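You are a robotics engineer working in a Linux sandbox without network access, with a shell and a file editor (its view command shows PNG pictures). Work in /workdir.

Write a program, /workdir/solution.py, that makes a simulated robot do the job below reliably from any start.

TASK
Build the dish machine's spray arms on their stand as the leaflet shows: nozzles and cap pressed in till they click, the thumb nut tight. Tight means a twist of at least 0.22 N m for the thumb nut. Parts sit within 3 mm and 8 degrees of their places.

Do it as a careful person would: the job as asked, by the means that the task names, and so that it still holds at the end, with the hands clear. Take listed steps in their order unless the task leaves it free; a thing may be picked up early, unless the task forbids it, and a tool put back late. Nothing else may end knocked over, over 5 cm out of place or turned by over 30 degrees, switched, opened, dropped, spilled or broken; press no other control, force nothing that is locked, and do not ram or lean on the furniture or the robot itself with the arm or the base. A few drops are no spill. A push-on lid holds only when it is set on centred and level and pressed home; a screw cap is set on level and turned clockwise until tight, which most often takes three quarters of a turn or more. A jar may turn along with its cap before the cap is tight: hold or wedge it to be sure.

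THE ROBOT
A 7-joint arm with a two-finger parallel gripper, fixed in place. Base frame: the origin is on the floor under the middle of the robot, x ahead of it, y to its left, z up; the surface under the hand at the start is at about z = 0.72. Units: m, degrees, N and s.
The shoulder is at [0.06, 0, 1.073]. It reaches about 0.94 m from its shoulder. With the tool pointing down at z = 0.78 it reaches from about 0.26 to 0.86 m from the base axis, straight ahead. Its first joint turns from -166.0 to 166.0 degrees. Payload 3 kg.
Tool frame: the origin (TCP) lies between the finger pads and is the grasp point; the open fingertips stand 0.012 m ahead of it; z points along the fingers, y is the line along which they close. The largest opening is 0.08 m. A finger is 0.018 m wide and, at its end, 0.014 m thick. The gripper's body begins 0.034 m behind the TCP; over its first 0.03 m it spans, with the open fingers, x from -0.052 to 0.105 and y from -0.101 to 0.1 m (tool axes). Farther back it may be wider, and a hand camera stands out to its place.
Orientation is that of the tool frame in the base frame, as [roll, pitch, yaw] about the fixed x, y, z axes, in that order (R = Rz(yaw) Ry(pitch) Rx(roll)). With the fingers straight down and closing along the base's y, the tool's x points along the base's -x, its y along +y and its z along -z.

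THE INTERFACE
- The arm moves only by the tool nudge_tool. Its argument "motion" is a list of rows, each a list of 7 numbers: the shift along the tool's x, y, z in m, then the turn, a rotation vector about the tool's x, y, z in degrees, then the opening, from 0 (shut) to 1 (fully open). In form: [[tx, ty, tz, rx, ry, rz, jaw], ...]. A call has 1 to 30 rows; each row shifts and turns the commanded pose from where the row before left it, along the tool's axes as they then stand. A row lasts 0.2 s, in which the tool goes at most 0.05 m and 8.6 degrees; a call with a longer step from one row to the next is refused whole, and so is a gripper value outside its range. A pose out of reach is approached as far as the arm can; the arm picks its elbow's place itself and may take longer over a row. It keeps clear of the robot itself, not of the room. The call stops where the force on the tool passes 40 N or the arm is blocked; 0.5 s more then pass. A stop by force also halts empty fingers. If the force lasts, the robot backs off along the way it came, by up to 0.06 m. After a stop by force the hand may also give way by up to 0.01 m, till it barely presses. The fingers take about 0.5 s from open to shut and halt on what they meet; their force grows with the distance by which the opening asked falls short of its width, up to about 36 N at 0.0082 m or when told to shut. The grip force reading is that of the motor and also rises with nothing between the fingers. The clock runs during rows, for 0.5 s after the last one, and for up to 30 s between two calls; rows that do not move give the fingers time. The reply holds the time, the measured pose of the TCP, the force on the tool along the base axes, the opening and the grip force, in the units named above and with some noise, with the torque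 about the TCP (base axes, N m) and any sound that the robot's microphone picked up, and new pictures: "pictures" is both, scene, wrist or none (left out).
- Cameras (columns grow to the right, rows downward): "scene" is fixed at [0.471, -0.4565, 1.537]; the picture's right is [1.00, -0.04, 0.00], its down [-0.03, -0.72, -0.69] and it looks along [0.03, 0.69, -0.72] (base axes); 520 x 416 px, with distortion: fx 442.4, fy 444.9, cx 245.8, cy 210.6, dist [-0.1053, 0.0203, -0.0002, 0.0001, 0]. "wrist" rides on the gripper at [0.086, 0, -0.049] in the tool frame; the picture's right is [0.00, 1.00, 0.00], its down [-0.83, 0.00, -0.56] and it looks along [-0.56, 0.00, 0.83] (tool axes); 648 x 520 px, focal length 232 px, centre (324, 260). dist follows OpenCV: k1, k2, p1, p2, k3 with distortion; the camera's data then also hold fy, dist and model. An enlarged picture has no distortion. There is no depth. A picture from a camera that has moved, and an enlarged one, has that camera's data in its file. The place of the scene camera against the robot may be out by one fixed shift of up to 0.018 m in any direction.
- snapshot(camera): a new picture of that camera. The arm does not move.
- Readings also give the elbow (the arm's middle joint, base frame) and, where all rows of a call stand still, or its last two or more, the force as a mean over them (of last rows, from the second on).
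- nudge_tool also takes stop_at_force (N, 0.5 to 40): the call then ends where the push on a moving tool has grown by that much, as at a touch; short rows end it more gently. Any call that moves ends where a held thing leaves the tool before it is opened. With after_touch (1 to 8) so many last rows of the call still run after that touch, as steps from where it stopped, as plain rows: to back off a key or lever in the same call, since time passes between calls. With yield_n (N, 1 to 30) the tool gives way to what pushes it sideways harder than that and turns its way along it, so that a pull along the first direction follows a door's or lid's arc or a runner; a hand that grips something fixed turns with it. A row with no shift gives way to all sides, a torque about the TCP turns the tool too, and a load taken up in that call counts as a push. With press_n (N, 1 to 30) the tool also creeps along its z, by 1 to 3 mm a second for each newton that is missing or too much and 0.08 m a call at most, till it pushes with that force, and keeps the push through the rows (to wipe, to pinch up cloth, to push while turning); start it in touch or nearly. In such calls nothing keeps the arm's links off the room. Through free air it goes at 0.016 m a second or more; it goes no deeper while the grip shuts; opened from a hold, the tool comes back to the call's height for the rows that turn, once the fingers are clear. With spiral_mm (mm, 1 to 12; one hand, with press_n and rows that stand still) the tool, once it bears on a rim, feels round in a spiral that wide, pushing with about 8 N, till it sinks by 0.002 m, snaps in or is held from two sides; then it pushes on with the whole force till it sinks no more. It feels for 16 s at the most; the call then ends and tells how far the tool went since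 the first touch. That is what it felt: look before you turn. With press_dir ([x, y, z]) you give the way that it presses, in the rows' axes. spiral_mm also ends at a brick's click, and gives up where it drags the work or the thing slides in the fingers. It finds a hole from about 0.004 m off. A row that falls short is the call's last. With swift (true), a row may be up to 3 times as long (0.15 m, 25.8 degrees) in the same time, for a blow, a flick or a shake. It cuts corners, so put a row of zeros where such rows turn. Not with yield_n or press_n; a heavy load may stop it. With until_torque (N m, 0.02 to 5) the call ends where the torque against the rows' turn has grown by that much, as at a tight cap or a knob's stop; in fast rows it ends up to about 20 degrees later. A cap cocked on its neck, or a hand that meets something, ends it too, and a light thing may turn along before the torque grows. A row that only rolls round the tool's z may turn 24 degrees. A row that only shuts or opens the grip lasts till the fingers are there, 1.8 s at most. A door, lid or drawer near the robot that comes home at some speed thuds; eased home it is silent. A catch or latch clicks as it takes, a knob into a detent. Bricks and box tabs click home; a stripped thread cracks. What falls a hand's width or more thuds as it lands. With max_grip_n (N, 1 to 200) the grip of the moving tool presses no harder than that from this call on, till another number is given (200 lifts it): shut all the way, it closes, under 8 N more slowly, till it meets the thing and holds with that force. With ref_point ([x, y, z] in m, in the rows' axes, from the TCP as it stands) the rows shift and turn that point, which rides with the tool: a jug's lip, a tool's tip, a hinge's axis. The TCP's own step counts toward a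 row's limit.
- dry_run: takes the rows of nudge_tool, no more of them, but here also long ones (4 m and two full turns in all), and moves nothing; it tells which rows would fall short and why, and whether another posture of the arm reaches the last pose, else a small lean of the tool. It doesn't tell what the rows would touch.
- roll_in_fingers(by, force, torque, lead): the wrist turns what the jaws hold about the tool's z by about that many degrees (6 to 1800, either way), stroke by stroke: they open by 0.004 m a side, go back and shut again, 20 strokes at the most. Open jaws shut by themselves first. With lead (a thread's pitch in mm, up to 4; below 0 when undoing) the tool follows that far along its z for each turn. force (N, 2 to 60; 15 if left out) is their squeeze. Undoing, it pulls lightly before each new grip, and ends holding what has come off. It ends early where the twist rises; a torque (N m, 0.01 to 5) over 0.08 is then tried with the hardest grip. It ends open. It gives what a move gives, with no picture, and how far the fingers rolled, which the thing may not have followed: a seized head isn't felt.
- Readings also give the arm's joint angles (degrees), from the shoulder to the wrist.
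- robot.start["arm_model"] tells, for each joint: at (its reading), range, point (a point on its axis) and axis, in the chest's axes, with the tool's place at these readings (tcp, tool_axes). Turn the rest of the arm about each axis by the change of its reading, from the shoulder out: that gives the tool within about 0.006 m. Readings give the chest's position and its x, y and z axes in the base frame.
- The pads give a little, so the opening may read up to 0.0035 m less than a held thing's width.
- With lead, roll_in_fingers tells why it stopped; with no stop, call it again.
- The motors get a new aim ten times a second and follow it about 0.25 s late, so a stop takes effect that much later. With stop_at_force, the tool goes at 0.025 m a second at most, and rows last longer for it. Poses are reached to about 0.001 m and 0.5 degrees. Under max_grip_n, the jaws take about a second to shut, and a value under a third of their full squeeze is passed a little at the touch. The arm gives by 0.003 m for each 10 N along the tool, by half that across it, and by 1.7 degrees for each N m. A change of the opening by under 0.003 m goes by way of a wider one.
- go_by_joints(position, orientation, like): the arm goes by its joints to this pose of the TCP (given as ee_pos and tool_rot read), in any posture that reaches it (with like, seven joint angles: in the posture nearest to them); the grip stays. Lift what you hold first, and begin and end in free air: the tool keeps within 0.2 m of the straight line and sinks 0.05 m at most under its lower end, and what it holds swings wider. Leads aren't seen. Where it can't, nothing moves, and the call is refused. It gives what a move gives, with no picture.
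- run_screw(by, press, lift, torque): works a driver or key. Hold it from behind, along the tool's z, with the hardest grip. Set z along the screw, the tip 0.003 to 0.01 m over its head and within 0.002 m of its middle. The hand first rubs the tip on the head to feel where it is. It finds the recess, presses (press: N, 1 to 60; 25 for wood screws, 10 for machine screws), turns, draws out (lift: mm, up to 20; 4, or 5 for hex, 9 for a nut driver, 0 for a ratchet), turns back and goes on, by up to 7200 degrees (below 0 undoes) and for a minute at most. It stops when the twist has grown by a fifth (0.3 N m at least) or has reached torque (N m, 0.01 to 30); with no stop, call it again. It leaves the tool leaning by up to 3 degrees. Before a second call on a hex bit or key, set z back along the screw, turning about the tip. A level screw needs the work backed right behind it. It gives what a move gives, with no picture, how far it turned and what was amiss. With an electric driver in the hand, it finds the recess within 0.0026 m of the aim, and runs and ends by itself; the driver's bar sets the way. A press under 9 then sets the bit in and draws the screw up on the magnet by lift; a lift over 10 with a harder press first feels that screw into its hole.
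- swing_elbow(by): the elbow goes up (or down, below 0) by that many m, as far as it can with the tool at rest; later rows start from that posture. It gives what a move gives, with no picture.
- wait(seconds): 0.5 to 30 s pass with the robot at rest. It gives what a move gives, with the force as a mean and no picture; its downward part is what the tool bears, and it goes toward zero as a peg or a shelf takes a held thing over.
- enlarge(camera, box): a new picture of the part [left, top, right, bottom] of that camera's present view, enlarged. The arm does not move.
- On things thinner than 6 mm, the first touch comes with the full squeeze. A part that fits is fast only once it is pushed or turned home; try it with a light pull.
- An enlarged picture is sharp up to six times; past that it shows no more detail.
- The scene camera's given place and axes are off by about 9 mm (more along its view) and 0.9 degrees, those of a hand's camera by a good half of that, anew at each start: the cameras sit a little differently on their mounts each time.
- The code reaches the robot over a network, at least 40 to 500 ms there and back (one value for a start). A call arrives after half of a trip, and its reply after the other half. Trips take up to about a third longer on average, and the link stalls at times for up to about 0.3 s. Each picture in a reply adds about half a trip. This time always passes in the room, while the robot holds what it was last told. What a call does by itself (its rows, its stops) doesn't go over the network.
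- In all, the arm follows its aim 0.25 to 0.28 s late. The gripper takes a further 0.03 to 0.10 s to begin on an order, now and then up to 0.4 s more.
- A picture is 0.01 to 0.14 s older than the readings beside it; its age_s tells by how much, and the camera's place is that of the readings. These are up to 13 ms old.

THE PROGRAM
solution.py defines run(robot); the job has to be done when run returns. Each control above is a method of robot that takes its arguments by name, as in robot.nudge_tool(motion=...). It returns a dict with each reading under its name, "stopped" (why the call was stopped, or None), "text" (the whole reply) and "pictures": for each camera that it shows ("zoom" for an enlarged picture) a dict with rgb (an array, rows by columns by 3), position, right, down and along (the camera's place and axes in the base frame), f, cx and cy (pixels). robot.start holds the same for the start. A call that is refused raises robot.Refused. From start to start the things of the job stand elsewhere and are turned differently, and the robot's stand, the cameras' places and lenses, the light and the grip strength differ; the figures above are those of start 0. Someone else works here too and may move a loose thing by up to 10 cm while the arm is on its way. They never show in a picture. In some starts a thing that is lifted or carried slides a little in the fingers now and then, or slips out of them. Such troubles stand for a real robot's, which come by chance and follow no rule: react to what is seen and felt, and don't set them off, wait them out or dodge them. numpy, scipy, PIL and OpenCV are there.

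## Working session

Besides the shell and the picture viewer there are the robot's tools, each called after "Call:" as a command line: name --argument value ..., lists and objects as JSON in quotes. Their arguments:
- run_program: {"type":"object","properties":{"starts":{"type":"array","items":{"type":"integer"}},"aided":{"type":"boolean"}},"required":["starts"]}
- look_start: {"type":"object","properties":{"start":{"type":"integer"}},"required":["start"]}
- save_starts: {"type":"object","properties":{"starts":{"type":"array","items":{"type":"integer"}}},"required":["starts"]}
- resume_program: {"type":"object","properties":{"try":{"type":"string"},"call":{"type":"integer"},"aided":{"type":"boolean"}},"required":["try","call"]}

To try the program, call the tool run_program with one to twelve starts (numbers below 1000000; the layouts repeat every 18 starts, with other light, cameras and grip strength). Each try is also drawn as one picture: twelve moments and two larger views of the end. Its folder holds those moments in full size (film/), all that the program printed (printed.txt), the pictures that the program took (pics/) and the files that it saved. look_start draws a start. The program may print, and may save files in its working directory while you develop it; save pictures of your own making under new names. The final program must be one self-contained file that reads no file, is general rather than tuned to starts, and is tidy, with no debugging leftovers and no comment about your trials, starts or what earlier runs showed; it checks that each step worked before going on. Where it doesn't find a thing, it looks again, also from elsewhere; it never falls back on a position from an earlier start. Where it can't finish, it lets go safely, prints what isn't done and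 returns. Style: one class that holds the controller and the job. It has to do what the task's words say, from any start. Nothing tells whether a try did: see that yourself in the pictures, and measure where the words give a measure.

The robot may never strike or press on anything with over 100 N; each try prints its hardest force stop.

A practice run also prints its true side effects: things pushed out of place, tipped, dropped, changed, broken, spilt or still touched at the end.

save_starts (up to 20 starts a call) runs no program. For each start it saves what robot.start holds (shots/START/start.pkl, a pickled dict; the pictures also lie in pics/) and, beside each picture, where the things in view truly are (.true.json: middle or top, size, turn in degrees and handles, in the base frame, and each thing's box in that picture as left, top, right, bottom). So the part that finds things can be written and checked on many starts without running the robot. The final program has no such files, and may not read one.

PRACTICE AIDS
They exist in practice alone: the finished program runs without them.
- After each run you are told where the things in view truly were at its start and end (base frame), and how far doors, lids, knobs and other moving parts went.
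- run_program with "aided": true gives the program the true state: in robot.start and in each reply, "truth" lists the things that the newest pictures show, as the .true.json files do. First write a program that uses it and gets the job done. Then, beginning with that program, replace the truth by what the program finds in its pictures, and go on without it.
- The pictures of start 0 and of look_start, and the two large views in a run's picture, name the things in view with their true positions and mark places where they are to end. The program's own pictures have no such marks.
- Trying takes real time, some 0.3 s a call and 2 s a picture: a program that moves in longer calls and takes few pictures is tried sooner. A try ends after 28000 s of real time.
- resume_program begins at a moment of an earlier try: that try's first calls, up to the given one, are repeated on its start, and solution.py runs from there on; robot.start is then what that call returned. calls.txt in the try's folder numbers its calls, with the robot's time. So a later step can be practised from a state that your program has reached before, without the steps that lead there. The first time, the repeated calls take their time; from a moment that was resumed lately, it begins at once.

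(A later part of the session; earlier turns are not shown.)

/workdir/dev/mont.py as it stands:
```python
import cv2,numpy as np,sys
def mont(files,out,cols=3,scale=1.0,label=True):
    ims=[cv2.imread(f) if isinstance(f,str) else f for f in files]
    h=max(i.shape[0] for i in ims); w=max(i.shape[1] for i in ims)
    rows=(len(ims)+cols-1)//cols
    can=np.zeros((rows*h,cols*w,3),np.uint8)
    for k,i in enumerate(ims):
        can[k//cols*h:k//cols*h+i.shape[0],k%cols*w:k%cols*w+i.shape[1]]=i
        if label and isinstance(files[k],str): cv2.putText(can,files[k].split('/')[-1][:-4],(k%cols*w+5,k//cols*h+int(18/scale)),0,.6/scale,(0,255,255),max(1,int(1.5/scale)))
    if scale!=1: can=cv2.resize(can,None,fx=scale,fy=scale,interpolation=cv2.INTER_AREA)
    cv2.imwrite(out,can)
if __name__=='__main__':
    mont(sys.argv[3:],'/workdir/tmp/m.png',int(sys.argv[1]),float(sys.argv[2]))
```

Call:
run_program --starts '[0,6,9,12,14,15]' --aided true

```text
start 0: the program ran to its end; ended at 26 s after 23 calls; force stops 0; side effects: none; picture: runs/013_start0/film.png
truly, at the start (base frame, m): spindle stand middle [0.471, 0.339, 0.785], turned -45.0 degrees; thrust ring middle [0.086, 0.473, 0.733], turned 105.0 degrees; square hub middle [0.206, 0.417, 0.763], turned 20.0 degrees; long wash arm middle [0.358, 0.217, 0.73], turned -45.0 degrees; square spacer middle [0.352, 0.558, 0.74], turned -166.0 degrees; short rinse arm middle [0.146, 0.731, 0.733], turned 179.0 degrees; bronze collar middle [0.289, 0.643, 0.733], turned 163.0 degrees; thumb nut middle [0.173, 0.561, 0.736], turned 119.0 degrees; spindle cap middle [0.313, 0.462, 0.729], turned -22.0 degrees; wash nozzle middle [0.645, 0.39, 0.732], turned -150.0 degrees; wash nozzle middle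 [0.422, 0.077, 0.732], turned -136.0 degrees; wash nozzle middle [0.655, -0.092, 0.732], turned -144.0 degrees; wash nozzle middle [0.762, 0.206, 0.729], turned 168.0 degrees; wash nozzle middle [0.875, 0.138, 0.732], turned 112.0 degrees; wash nozzle middle [0.853, 0.012, 0.732], turned 40.0 degrees; corner nozzle middle [0.55, -0.052, 0.732], turned -140.0 degrees
truly, at the end (base frame, m): spindle stand middle [0.471, 0.339, 0.785], turned -45.0 degrees; thrust ring middle [0.086, 0.473, 0.733], turned 105.0 degrees; square hub middle [0.206, 0.417, 0.763], turned 20.0 degrees; long wash arm middle [0.358, 0.217, 0.73], turned -45.0 degrees; square spacer middle [0.352, 0.558, 0.74], turned -166.0 degrees; short rinse arm middle [0.146, 0.731, 0.733], turned 179.0 degrees; bronze collar middle [0.289, 0.643, 0.733], turned 163.0 degrees; thumb nut middle [0.173, 0.561, 0.736], turned 119.0 degrees; spindle cap middle [0.313, 0.462, 0.729], turned -22.0 degrees; wash nozzle middle [0.645, 0.39, 0.732], turned -150.0 degrees; wash nozzle middle [0.422, 0.077, 0.732], turned -136.0 degrees; wash nozzle middle [0.655, -0.092, 0.732], turned -144.0 degrees; wash nozzle middle [0.762, 0.206, 0.729], turned 168.0 degrees; wash nozzle middle [0.875, 0.138, 0.732], turned 112.0 degrees; wash nozzle middle [0.853, 0.012, 0.732], turned 40.0 degrees; corner nozzle middle [0.55, -0.052, 0.732], turned -140.0 degrees

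start 6: the program ran to its end; ended at 19 s after 23 calls; force stops 0; side effects: none; picture: runs/013_start6/film.png
truly, at the start (base frame, m): spindle stand middle [0.398, -0.285, 0.785], turned -122.0 degrees; thrust ring middle [0.606, 0.126, 0.725], turned 149.0 degrees; square hub middle [0.353, -0.045, 0.755], turned 163.0 degrees; long wash arm middle [0.282, -0.217, 0.73], turned -135.0 degrees; square spacer middle [0.588, -0.023, 0.74], turned 166.0 degrees; short rinse arm middle [0.758, -0.181, 0.733], turned 49.0 degrees; bronze collar middle [0.666, -0.07, 0.733], turned -147.0 degrees; thumb nut middle [0.831, -0.009, 0.728], turned -174.0 degrees; spindle cap middle [0.67, -0.18, 0.736], turned -151.0 degrees; wash nozzle middle [0.18, -0.525, 0.739], turned 161.0 degrees; wash nozzle middle [-0.016, -0.43, 0.732], turned -73.0 degrees; wash nozzle middle [0.212, -0.667, 0.732], turned 41.0 degrees; wash nozzle middle [0.191, -0.235, 0.732], turned -44.0 degrees; wash nozzle middle [0.108, -0.313, 0.732], turned -42.0 degrees; wash nozzle middle [0.287, -0.471, 0.732], turned 51.0 degrees; corner nozzle middle [0.388, -0.481, 0.732], turned -146.0 degrees
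truly, at the end (base frame, m): spindle stand middle [0.398, -0.285, 0.785], turned -122.0 degrees; thrust ring middle [0.606, 0.126, 0.725], turned 149.0 degrees; square hub middle [0.353, -0.045, 0.755], turned 163.0 degrees; long wash arm middle [0.282, -0.217, 0.73], turned -135.0 degrees; square spacer middle [0.588, -0.023, 0.74], turned 166.0 degrees; bronze collar middle [0.666, -0.07, 0.733], turned -147.0 degrees; spindle cap middle [0.67, -0.18, 0.736], turned -151.0 degrees; wash nozzle middle [0.18, -0.525, 0.739], turned 161.0 degrees; wash nozzle middle [-0.016, -0.43, 0.732], turned -73.0 degrees; wash nozzle middle [0.212, -0.667, 0.732], turned 41.0 degrees; wash nozzle middle [0.191, -0.235, 0.732], turned -44.0 degrees; wash nozzle middle [0.108, -0.313, 0.732], turned -42.0 degrees; wash nozzle middle [0.287, -0.471, 0.732], turned 51.0 degrees; corner nozzle middle [0.388, -0.481, 0.732], turned -146.0 degrees; corner nozzle middle [0.065, -0.652, 0.732], turned 140.0 degrees; rinse nozzle middle [0.319, -0.612, 0.732], turned -166.0 degrees

start 9: the program ran to its end; ended at 22 s after 23 calls; force stops 0; side effects: none; picture: runs/013_start9/film.png
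truly, at the start (base frame, m): spindle stand middle [0.408, 0.274, 0.785], turned -50.0 degrees; thrust ring middle [0.119, 0.474, 0.733], turned 74.0 degrees; square hub middle [0.032, 0.421, 0.755], turned -67.0 degrees; long wash arm middle [0.295, 0.169, 0.73], turned -43.0 degrees; square spacer middle [0.245, 0.408, 0.737], turned -119.0 degrees; short rinse arm middle [0.078, 0.658, 0.732], turned -101.0 degrees; bronze collar middle [0.29, 0.617, 0.733], turned 93.0 degrees; thumb nut middle [0.385, 0.514, 0.728], turned 111.0 degrees; spindle cap middle [0.289, 0.522, 0.736], turned 30.0 degrees; wash nozzle middle [0.535, 0.124, 0.729], turned 47.0 degrees; wash nozzle middle [0.787, 0.103, 0.732], turned -156.0 degrees; wash nozzle middle [0.636, -0.117, 0.732], turned -75.0 degrees; wash nozzle middle [0.48, 0.454, 0.732], turned -128.0 degrees; wash nozzle middle [0.698, -0.031, 0.732], turned -1.0 degrees; wash nozzle middle [0.593, 0.299, 0.732], turned -114.0 degrees; corner nozzle middle [0.461, -0.007, 0.732], turned 10.0 degrees
truly, at the end (base frame, m): spindle stand middle [0.408, 0.274, 0.785], turned -50.0 degrees; thrust ring middle [0.119, 0.474, 0.733], turned 74.0 degrees; square hub middle [0.032, 0.421, 0.755], turned -67.0 degrees; long wash arm middle [0.295, 0.169, 0.73], turned -43.0 degrees; square spacer middle [0.245, 0.408, 0.737], turned -119.0 degrees; short rinse arm middle [0.078, 0.658, 0.732], turned -101.0 degrees; bronze collar middle [0.29, 0.617, 0.733], turned 93.0 degrees; thumb nut middle [0.385, 0.514, 0.728], turned 111.0 degrees; spindle cap middle [0.289, 0.522, 0.736], turned 30.0 degrees; wash nozzle middle [0.535, 0.124, 0.729], turned 47.0 degrees; wash nozzle middle [0.787, 0.103, 0.732], turned -156.0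 degrees; wash nozzle middle [0.636, -0.117, 0.732], turned -75.0 degrees; wash nozzle middle [0.48, 0.454, 0.732], turned -128.0 degrees; wash nozzle middle [0.698, -0.031, 0.732], turned -1.0 degrees; wash nozzle middle [0.593, 0.299, 0.732], turned -114.0 degrees; corner nozzle middle [0.461, -0.007, 0.732], turned 10.0 degrees

start 12: the program ran to its end; ended at 21 s after 23 calls; force stops 0; side effects: none; picture: runs/013_start12/film.png
truly, at the start (base frame, m): spindle stand middle [0.496, -0.172, 0.785], turned -91.0 degrees; thrust ring middle [0.602, 0.268, 0.731], turned -10.0 degrees; square hub middle [0.56, 0.152, 0.763], turned 79.0 degrees; long wash arm middle [0.314, -0.147, 0.73], turned -89.0 degrees; square spacer middle [0.581, 0.074, 0.737], turned 159.0 degrees; short rinse arm middle [0.428, 0.336, 0.733], turned 161.0 degrees; bronze collar middle [0.265, 0.137, 0.725], turned -4.0 degrees; thumb nut middle [0.334, 0.145, 0.736], turned -74.0 degrees; spindle cap middle [0.495, 0.135, 0.736], turned -63.0 degrees; wash nozzle middle [0.378, -0.572, 0.732], turned -3.0 degrees; wash nozzle middle [0.283, -0.396, 0.732], turned 48.0 degrees; wash nozzle middle [0.248, -0.282, 0.732], turned 30.0 degrees; wash nozzle middle [0.39, -0.254, 0.732], turned 5.0 degrees; wash nozzle middle [0.377, -0.307, 0.732], turned 83.0 degrees; wash nozzle middle [0.306, -0.555, 0.732], turned -180.0 degrees; corner nozzle middle [0.255, -0.417, 0.732], turned 135.0 degrees
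truly, at the end (base frame, m): spindle stand middle [0.496, -0.172, 0.785], turned -91.0 degrees; long wash arm middle [0.314, -0.147, 0.73], turned -89.0 degrees; bronze collar middle [0.265, 0.137, 0.725], turned -4.0 degrees; thumb nut middle [0.334, 0.145, 0.736], turned -74.0 degrees; spindle cap middle [0.495, 0.135, 0.736], turned -63.0 degrees; wash nozzle middle [0.378, -0.572, 0.732], turned -3.0 degrees; wash nozzle middle [0.283, -0.396, 0.732], turned 48.0 degrees; wash nozzle middle [0.248, -0.282, 0.732], turned 30.0 degrees; wash nozzle middle [0.39, -0.254, 0.732], turned 5.0 degrees; wash nozzle middle [0.377, -0.307, 0.732], turned 83.0 degrees; wash nozzle middle [0.306, -0.555, 0.732], turned -180.0 degrees; corner nozzle middle [0.255, -0.417, 0.732], turned 135.0 degrees; corner nozzle middle [0.604, -0.418, 0.732], turned 45.0 degrees; rinse nozzle middle [0.58, -0.228, 0.732], turned -150.0 degrees; rinse nozzle middle [0.578, -0.6, 0.732], turned -111.0 degrees; rinse nozzle middle [0.605, -0.362, 0.732], turned 119.0 degrees

start 14: the program ran to its end; ended at 23 s after 23 calls; force stops 0; side effects: none; picture: runs/013_start14/film.png
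truly, at the start (base frame, m): spindle stand middle [0.515, 0.428, 0.785], turned -48.0 degrees; thrust ring middle [0.222, 0.542, 0.733], turned 132.0 degrees; square hub middle [0.119, 0.518, 0.755], turned -23.0 degrees; long wash arm middle [0.393, 0.322, 0.73], turned -49.0 degrees; square spacer middle [0.385, 0.703, 0.74], turned -133.0 degrees; short rinse arm middle [0.17, 0.751, 0.734], turned 22.0 degrees; bronze collar middle [0.305, 0.586, 0.733], turned 43.0 degrees; spindle cap middle [0.521, 0.629, 0.729], turned 107.0 degrees; wash nozzle middle [0.828, 0.279, 0.732], turned -123.0 degrees; wash nozzle middle [0.769, 0.35, 0.729], turned -69.0 degrees; wash nozzle middle [0.761, 0.072, 0.732], turned -102.0 degrees; wash nozzle middle [0.372, 0.248, 0.732], turned -125.0 degrees; wash nozzle middle [0.796, 0.365, 0.732], turned 3.0 degrees; wash nozzle middle [0.676, 0.434, 0.732], turned 158.0 degrees; corner nozzle middle [0.588, 0.048, 0.729], turned -37.0 degrees; corner nozzle middle [0.611, 0.075, 0.732], turned -81.0 degrees
truly, at the end (base frame, m): spindle stand middle [0.515, 0.428, 0.785], turned -48.0 degrees; thrust ring middle [0.222, 0.542, 0.733], turned 132.0 degrees; square hub middle [0.119, 0.518, 0.755], turned -23.0 degrees; long wash arm middle [0.393, 0.322, 0.73], turned -49.0 degrees; square spacer middle [0.385, 0.703, 0.74], turned -133.0 degrees; short rinse arm middle [0.17, 0.751, 0.734], turned 22.0 degrees; bronze collar middle [0.305, 0.586, 0.733], turned 43.0 degrees; thumb nut middle [0.158, 0.602, 0.736], turned 77.0 degrees; spindle cap middle [0.521, 0.629, 0.729], turned 107.0 degrees; wash nozzle middle [0.828, 0.279, 0.732], turned -123.0 degrees; wash nozzle middle [0.769, 0.35, 0.729], turned -69.0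 degrees; wash nozzle middle [0.761, 0.072, 0.732], turned -102.0 degrees; wash nozzle middle [0.372, 0.248, 0.732], turned -125.0 degrees; wash nozzle middle [0.796, 0.365, 0.732], turned 3.0 degrees; wash nozzle middle [0.676, 0.434, 0.732], turned 158.0 degrees; corner nozzle middle [0.588, 0.048, 0.729], turned -37.0 degrees

start 15: the program ran to its end; ended at 20 s after 23 calls; force stops 0; side effects: none; picture: runs/013_start15/film.png
truly, at the start (base frame, m): spindle stand middle [0.363, 0.348, 0.785], turned -45.0 degrees; thrust ring middle [0.025, 0.417, 0.729], turned 132.0 degrees; square hub middle [0.124, 0.5, 0.763], turned 74.0 degrees; long wash arm middle [0.246, 0.26, 0.73], turned -45.0 degrees; square spacer middle [0.071, 0.55, 0.74], turned 150.0 degrees; short rinse arm middle [-0.008, 0.605, 0.736], turned 41.0 degrees; bronze collar middle [0.007, 0.518, 0.733], turned -52.0 degrees; thumb nut middle [0.219, 0.637, 0.736], turned 128.0 degrees; spindle cap middle [-0.001, 0.763, 0.729], turned 135.0 degrees; wash nozzle middle [0.637, 0.023, 0.732], turned 174.0 degrees; wash nozzle middle [0.417, 0.196, 0.729], turned 27.0 degrees; wash nozzle middle [0.549, 0.327, 0.732], turned 148.0 degrees; wash nozzle middle [0.398, 0.191, 0.732], turned 161.0 degrees; wash nozzle middle [0.488, -0.017, 0.732], turned -49.0 degrees; wash nozzle middle [0.306, 0.131, 0.732], turned -53.0 degrees; corner nozzle middle [0.344, 0.07, 0.732], turned -43.0 degrees
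truly, at the end (base frame, m): spindle stand middle [0.363, 0.348, 0.785], turned -45.0 degrees; thrust ring middle [0.025, 0.417, 0.729], turned 132.0 degrees; square hub middle [0.124, 0.5, 0.763], turned 74.0 degrees; long wash arm middle [0.246, 0.26, 0.73], turned -45.0 degrees; square spacer middle [0.071, 0.55, 0.74], turned 150.0 degrees; short rinse arm middle [-0.008, 0.605, 0.736], turned 41.0 degrees; bronze collar middle [0.007, 0.518, 0.733], turned -52.0 degrees; thumb nut middle [0.219, 0.637, 0.736], turned 128.0 degrees; spindle cap middle [-0.001, 0.763, 0.729], turned 135.0 degrees; wash nozzle middle [0.637, 0.023, 0.732], turned 174.0 degrees; wash nozzle middle [0.417, 0.196, 0.729], turned 27.0 degrees; wash nozzle middle [0.549, 0.327, 0.732], turned 148.0 degrees; wash nozzle middle [0.398, 0.191, 0.732], turned 161.0 degrees; wash nozzle middle [0.488, -0.017, 0.732], turned -49.0 degrees; wash nozzle middle [0.306, 0.131, 0.732], turned -53.0 degrees; corner nozzle middle [0.344, 0.07, 0.732], turned -43.0 degrees
```

```bash
cd /workdir; ls -d --time-style=full-iso -l runs/01[3-9]*/{solution.py,printed.txt}; cat runs/013*/trace.txt
```

```text
-rw-r--r-- 1 agent agent     0 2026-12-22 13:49:15.183712436 +0000 runs/013_start0/printed.txt
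-rw-r--r-- 1 agent agent 36500 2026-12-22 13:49:14.855633221 +0000 runs/013_start0/solution.py
-rw-r--r-- 1 agent agent     0 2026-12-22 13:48:42.706692629 +0000 runs/013_start12/printed.txt
-rw-r--r-- 1 agent agent 36500 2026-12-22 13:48:42.240621069 +0000 runs/013_start12/solution.py
-rw-r--r-- 1 agent agent     0 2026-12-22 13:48:43.183916533 +0000 runs/013_start14/printed.txt
-rw-r--r-- 1 agent agent 36500 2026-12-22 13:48:42.691126345 +0000 runs/013_start14/solution.py
-rw-r--r-- 1 agent agent     0 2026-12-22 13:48:42.331487699 +0000 runs/013_start15/printed.txt
-rw-r--r-- 1 agent agent 36500 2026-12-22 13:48:41.727946512 +0000 runs/013_start15/solution.py
-rw-r--r-- 1 agent agent     0 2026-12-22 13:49:13.004641348 +0000 runs/013_start6/printed.txt
-rw-r--r-- 1 agent agent 36500 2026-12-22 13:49:12.667425754 +0000 runs/013_start6/solution.py
-rw-r--r-- 1 agent agent     0 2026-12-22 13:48:40.600896536 +0000 runs/013_start9/printed.txt
-rw-r--r-- 1 agent agent 36500 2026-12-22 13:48:40.216264727 +0000 runs/013_start9/solution.py
2/ 1 2.2 go_by swing<travel<look p[ 81.3 584. 1046.5] r[-179.9 -0.1 -135. ] F[0.1 0.9 0.5] Mz-0.02 w80.0 q[ 82 8 6 113 -1 60 44]
3/ 1 None enlar picture<look
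4/ 1 None enlar picture
5/ 1 None enlar picture
6/ 1 6.4 go_by swing<travel<look p[ 267.4 425.4 1046.7] r[-179.9 0.1 -180. ] F[ 0. -0.5 0. ] Mz-0.01 w80.0 q[ 62 -11 2 135 0 56 64]
7/ 1 None enlar picture<look
8/ 1 None enlar picture
9/ 1 None enlar picture
11/ 1 10.1 go_by swing<travel<look p[ 495.8 273.8 1046.8] r[179.9 -0.1 119.7] F[0.1 0.4 0.2] Mz-0.02 w80.0 q[ 34 -4 -2 127 0 57 92]
12/ 1 None enlar picture<look
13/ 1 None enlar picture
14/ 1 None enlar picture
16/ 1 13.9 go_by swing<travel<look p[ 696.1 80.2 1047. ] r[179.9 -0.1 119.9] F[ 0.5 0.6 -1.4] Mz-0.01 w80.0 q[ 9 17 -2 99 1 64 67]
16/ 1 None enlar picture<look
17/ 1 None enlar picture
18/ 1 None enlar picture
20/ 2 18.0 go_by swing<travel<look p[662.8 86.3 874.9] r[179.9 0. 119.9] F[ 0.4 -0.8 -0.3] Mz0.05 w80.0 q[ 10 26 -2 114 1 40 67]
21/ 2 None enlar picture<look
23/ 2 20.6 go_by swing<travel<look p[627.4 55.5 865.4] r[179.8 -15. 59.9] F[-0.3 -0.1 -0.2] Mz0.02 w80.0 q[ 2 20 3 128 26 26 102]
24/ 2 None enlar picture<look
26/ 2 24.7 go_by swing<travel<look p[671. 106.1 874.5] r[ 180. -0.2 -164.9] F[-0.4 -0.1 -0.1] Mz0.01 w80.0 q[ 8 27 2 112 -1 41 -4]
27/ 2 None enlar picture<look
28/ 2 None snaps picture
1/ 1 1.5 go_by swing<travel<look p[ 408.1 277.5 1046.3] r[-179.9 -0.4 -149.8] F[-1.3 -0.6 -0.1] Mz0.01 w80.2 q[ 37 -16 2 140 0 56 8]
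2/ 1 None enlar picture<look
3/ 1 None enlar picture
4/ 1 None enlar picture
5/ 1 4.4 go_by swing<travel<look p[ 399.5 48.1 1046.8] r[179.7 0.1 149.7] F[-0.5 -0.2 -0.1] Mz0.03 w80.2 q[ 8 -36 0 156 0 59 38]
6/ 1 None enlar picture<look
7/ 1 None enlar picture
8/ 1 None enlar picture
9/ 1 7.6 go_by swing<travel<look p[ 448.1 -208.3 1047. ] r[179.9 -0.1 74.8] F[1.2 0.5 0.6] Mz0.01 w80.2 q[-28 -17 0 141 0 56 77]
11/ 1 None enlar picture<look
12/ 1 None enlar picture
13/ 1 None enlar picture
14/ 1 10.7 go_by swing<travel<look p[ 426. -486.8 1047.4] r[-180. 0. 90.] F[ 1.1 -0.3 -0.3] Mz-0.02 w80.2 q[-50 12 -3 107 1 61 36]
16/ 1 None enlar picture<look
17/ 1 None enlar picture
17/ 1 None enlar picture
18/ 1 13.3 go_by swing<travel<look p[ 429.2 -456.4 875.3] r[180. 0.2 90. ] F[-0.4 0. -0.3] Mz0.00 w80.2 q[-48 22 -3 120 2 38 38]
19/ 1 None enlar picture<look
21/ 2 15.8 go_by swing<travel<look p[ 378.1 -452.8 866.1] r[179.9 -14.7 15.1] F[0.1 0.9 0.1] Mz-0.01 w80.2 q[-59 18 3 129 26 30 86]
22/ 2 None enlar picture<look
25/ 2 20.1 go_by swing<travel<look p[ 446.8 -443.1 875. ] r[-180. 0. 164.8] F[ 0.6 -0.9 0.4] Mz-0.02 w80.2 q[-50 23 1 119 -1 38 -33]
26/ 2 None enlar picture<look
27/ 2 None snaps picture
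2/ 1 3.4 go_by swing<travel<look p[ 177. 688.3 1047.7] r[-180. -0.1 -105. ] F[-0.7 0.2 0.5] Mz0.02 w80.1 q[79 28 2 82 -1 70 6]
3/ 1 None enlar picture<look
4/ 1 None enlar picture
5/ 1 None enlar picture
6/ 1 6.8 go_by swing<travel<look p[ 379.5 483.1 1047.1] r[-179.8 -0.1 -90.2] F[ 1.3 0.1 -0.3] Mz-0.03 w80.1 q[ 59 7 -2 114 0 60 -33]
7/ 1 None enlar picture<look
8/ 1 None enlar picture
9/ 1 None enlar picture
11/ 1 9.3 go_by swing<travel<look p[ 534.4 292.4 1046.4] r[-180. 0. -135.] F[-0.8 -0.6 0.6] Mz0.02 w80.1 q[ 45 3 -14 119 1 58 -14] LIKE[ 32 3 0 118 0 58 -13]
12/ 1 None enlar picture<look
13/ 1 None enlar picture
13/ 1 None enlar picture
15/ 1 12.0 go_by swing<travel<look p[ 712.3 137. 1046.4] r[179.7 -0.1 164.9] F[0. 0.5 0.3] Mz0.03 w80.1 q[12 22 0 92 0 66 27]
17/ 1 None enlar picture<look
17/ 1 None enlar picture
18/ 1 None enlar picture
20/ 2 15.0 go_by swing<travel<look p[707.5 195.2 874.8] r[179.9 -0.1 165.1] F[ 0.7 -0.3 0.6] Mz-0.04 w80.1 q[16 36 1 97 -1 47 32]
20/ 2 None enlar picture<look
22/ 2 17.9 go_by swing<travel<look p[689.9 182.2 874.6] r[179.8 0. 90.2] F[ 0.2 -0.2 -0.3] Mz-0.01 w80.1 q[ 18 32 -2 103 2 44 105]
24/ 2 None enlar picture<look
26/ 2 22.7 go_by swing<travel<look p[699.1 214.8 875.2] r[-179.9 -0.2 -120.1] F[-0.4 0.4 0.2] Mz-0.01 w80.1 q[ 17 35 2 98 -2 47 -40]
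27/ 2 None enlar picture<look
29/ 2 None snaps picture
1/ 1 2.5 go_by swing<travel<look p[ 1.2 616.6 1047.5] r[ 179.9 -0.2 -105.1] F[-0.2 0.5 0.5] Mz0.01 w79.8 q[ 92 14 3 104 -1 62 21]
3/ 1 None enlar picture<look
4/ 1 None enlar picture
4/ 1 None enlar picture
6/ 1 5.3 go_by swing<travel<look p[ 157.7 449. 1046.8] r[-179.9 0. -165.1] F[ 0.2 -0.3 -0.1] Mz0.02 w79.8 q[ 81 -13 -3 137 -1 56 64]
7/ 1 None enlar picture<look
8/ 1 None enlar picture
9/ 1 None enlar picture
10/ 1 8.2 go_by swing<travel<look p[ 364. 294.6 1046.7] r[-179.7 -0.1 135. ] F[ 0.3 -0.3 -0.3] Mz0.03 w79.8 q[ 42 -20 2 143 1 57 88]
11/ 1 None enlar picture<look
12/ 1 None enlar picture
13/ 1 None enlar picture
14/ 1 10.9 go_by swing<travel<look p[ 579.8 104.3 1046.8] r[-180. 0.1 104.8] F[ 1.2 -0.8 0.4] Mz-0.01 w79.8 q[ 14 -2 -3 124 0 57 87]
16/ 1 None enlar picture<look
16/ 1 None enlar picture
17/ 1 None enlar picture
18/ 2 13.4 go_by swing<travel<look p[524.2 115.3 875.2] r[179.8 0.2 105. ] F[0.8 1.2 0.7] Mz-0.02 w79.8 q[ 15 8 -1 142 0 30 89]
19/ 2 None enlar picture<look
21/ 2 15.7 go_by swing<travel<look p[481.9 95.1 865.9] r[179.7 -15.1 44.9] F[-0.2 -0.4 -0.3] Mz-0.03 w79.8 q[ 14 3 3 156 40 10 113]
21/ 2 None enlar picture<look
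24/ 2 19.2 go_by swing<travel<look p[536.6 132.5 875.2] r[ 179.9 -0.1 -179.6] F[ 0.1 -0.3 -0.5] Mz0.00 w79.8 q[ 14 10 1 138 0 31 15]
25/ 2 None enlar picture<look
26/ 2 None snaps picture
2/ 1 2.9 go_by swing<travel<look p[ 659.1 -25. 1046.8] r[ 180. 0.1 -180. ] F[0.1 0.1 0.1] Mz0.02 w80.1 q[ -6 10 4 109 -1 61 -2]
3/ 1 None enlar picture<look
3/ 1 None enlar picture
4/ 1 None enlar picture
5/ 1 5.4 go_by swing<travel<look p[ 445.4 -207.2 1047. ] r[-180. 0.2 -180. ] F[ 0. -0.2 -1.1] Mz-0.03 w80.1 q[-29 -17 1 141 0 56 -29]
6/ 1 None enlar picture<look
7/ 1 None enlar picture
8/ 1 None enlar picture
9/ 1 8.5 go_by swing<travel<look p[ 258.4 -343.9 1046.8] r[-179.9 0. 119.8] F[-0.1 0.2 0.3] Mz0.00 w80.1 q[-59 -25 -1 148 -1 57 1]
10/ 1 None enlar picture<look
11/ 1 None enlar picture
11/ 1 None enlar picture
13/ 1 10.8 go_by swing<travel<look p[ 95.3 -525.4 1047. ] r[-179.9 -0.1 59.9] F[-0.3 -0.1 0.6] Mz-0.03 w80.1 q[-82 -2 -4 125 0 58 34]
14/ 1 None enlar picture<look
15/ 2 None enlar picture
16/ 2 None enlar picture
17/ 2 12.9 go_by swing<travel<look p[ 132.5 -524.9 874.7] r[-179.8 0.1 60.2] F[ 0.3 -0.1 -0.4] Mz0.01 w80.1 q[-78 15 -4 132 2 34 37]
18/ 2 None enlar picture<look
19/ 2 15.1 go_by swing<travel<look p[ 89.8 -496.1 865.7] r[180. -15. -15.1] F[-0.3 1.2 -0.7] Mz0.05 w80.1 q[-87 12 -1 139 32 28 79]
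20/ 2 None enlar picture<look
22/ 2 18.9 go_by swing<travel<look p[ 153.1 -522.1 874.7] r[179.9 0.1 135.1] F[0.6 0.7 0. ] Mz0.02 w80.1 q[-81 15 1 132 0 33 -35]
23/ 2 None enlar picture<look
24/ 2 None snaps picture
2/ 1 1.9 go_by swing<travel<look p[ 85.3 569.3 1046.2] r[-179.9 -0.1 -149.9] F[ 0. 0.9 -0.7] Mz0.01 w80.1 q[ 82 5 5 116 0 59 58]
3/ 1 None enlar picture<look
3/ 1 None enlar picture
4/ 1 None enlar picture
6/ 1 5.3 go_by swing<travel<look p[ 267. 399.7 1047.2] r[180. -0.2 165.2] F[-0.4 -0.3 -0.9] Mz0.00 w80.1 q[ 63 -15 0 139 0 56 77]
8/ 1 None enlar picture<look
8/ 1 None enlar picture
9/ 1 None enlar picture
11/ 1 8.4 go_by swing<travel<look p[ 479.1 221.6 1047. ] r[180. 0.1 119.8] F[ 0.4 0.2 -0.4] Mz0.03 w80.1 q[ 27 -11 1 135 0 56 88]
12/ 1 None enlar picture<look
13/ 1 None enlar picture
14/ 1 None enlar picture
15/ 1 11.2 go_by swing<travel<look p[ 665.8 12.6 1046.2] r[179.8 -0.3 120.1] F[ 0.1 -0.8 1. ] Mz-0.03 w80.1 q[ 2 11 -1 108 1 61 61]
16/ 1 None enlar picture<look
17/ 1 None enlar picture
18/ 1 None enlar picture
20/ 1 14.6 go_by swing<travel<look p[646.2 13.5 875.1] r[180. 0. 120.1] F[ 0.2 0.4 -1. ] Mz0.02 w80.1 q[ 2 22 -1 120 0 38 61]
21/ 1 None enlar picture<look
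22/ 2 17.0 go_by swing<travel<look p[600.7 -8.6 865.4] r[179.8 -15.2 45.1] F[-0.9 0.3 0.1] Mz0.03 w80.1 q[ 0 16 0 135 31 21 106]
23/ 2 None enlar picture<look
27/ 2 21.3 go_by swing<travel<look p[655. 33.7 874.9] r[ 179.9 0.2 -164.9] F[ 0.7 -0.4 1.1] Mz0.00 w80.1 q[ 3 24 0 118 0 39 -12]
27/ 2 None enlar picture<look
29/ 2 None snaps picture
```

```bash
cd /workdir && python3 dev/mont.py 4 0.72 $(ls runs/013_start15/pics/*.png | tail -16); python3 - <<'EOF'
import pickle
f=open('/workdir/runs/013_start15/calls.pkl','rb')
while 1:
    try: n,k,r=pickle.load(f)
    except EOFError: break
    print(n,len(r.get('truth',[])),end='; ')
EOF
```

```text
start 16; go_by_joints 16; enlarge 16; enlarge 16; enlarge 16; go_by_joints 16; enlarge 16; enlarge 16; enlarge 16; go_by_joints 16; enlarge 16; enlarge 16; enlarge 16; go_by_joints 16; enlarge 16; enlarge 16; enlarge 16; go_by_joints 16; enlarge 16; go_by_joints 16; enlarge 16; go_by_joints 16; enlarge 16; snapshot 16; 
```

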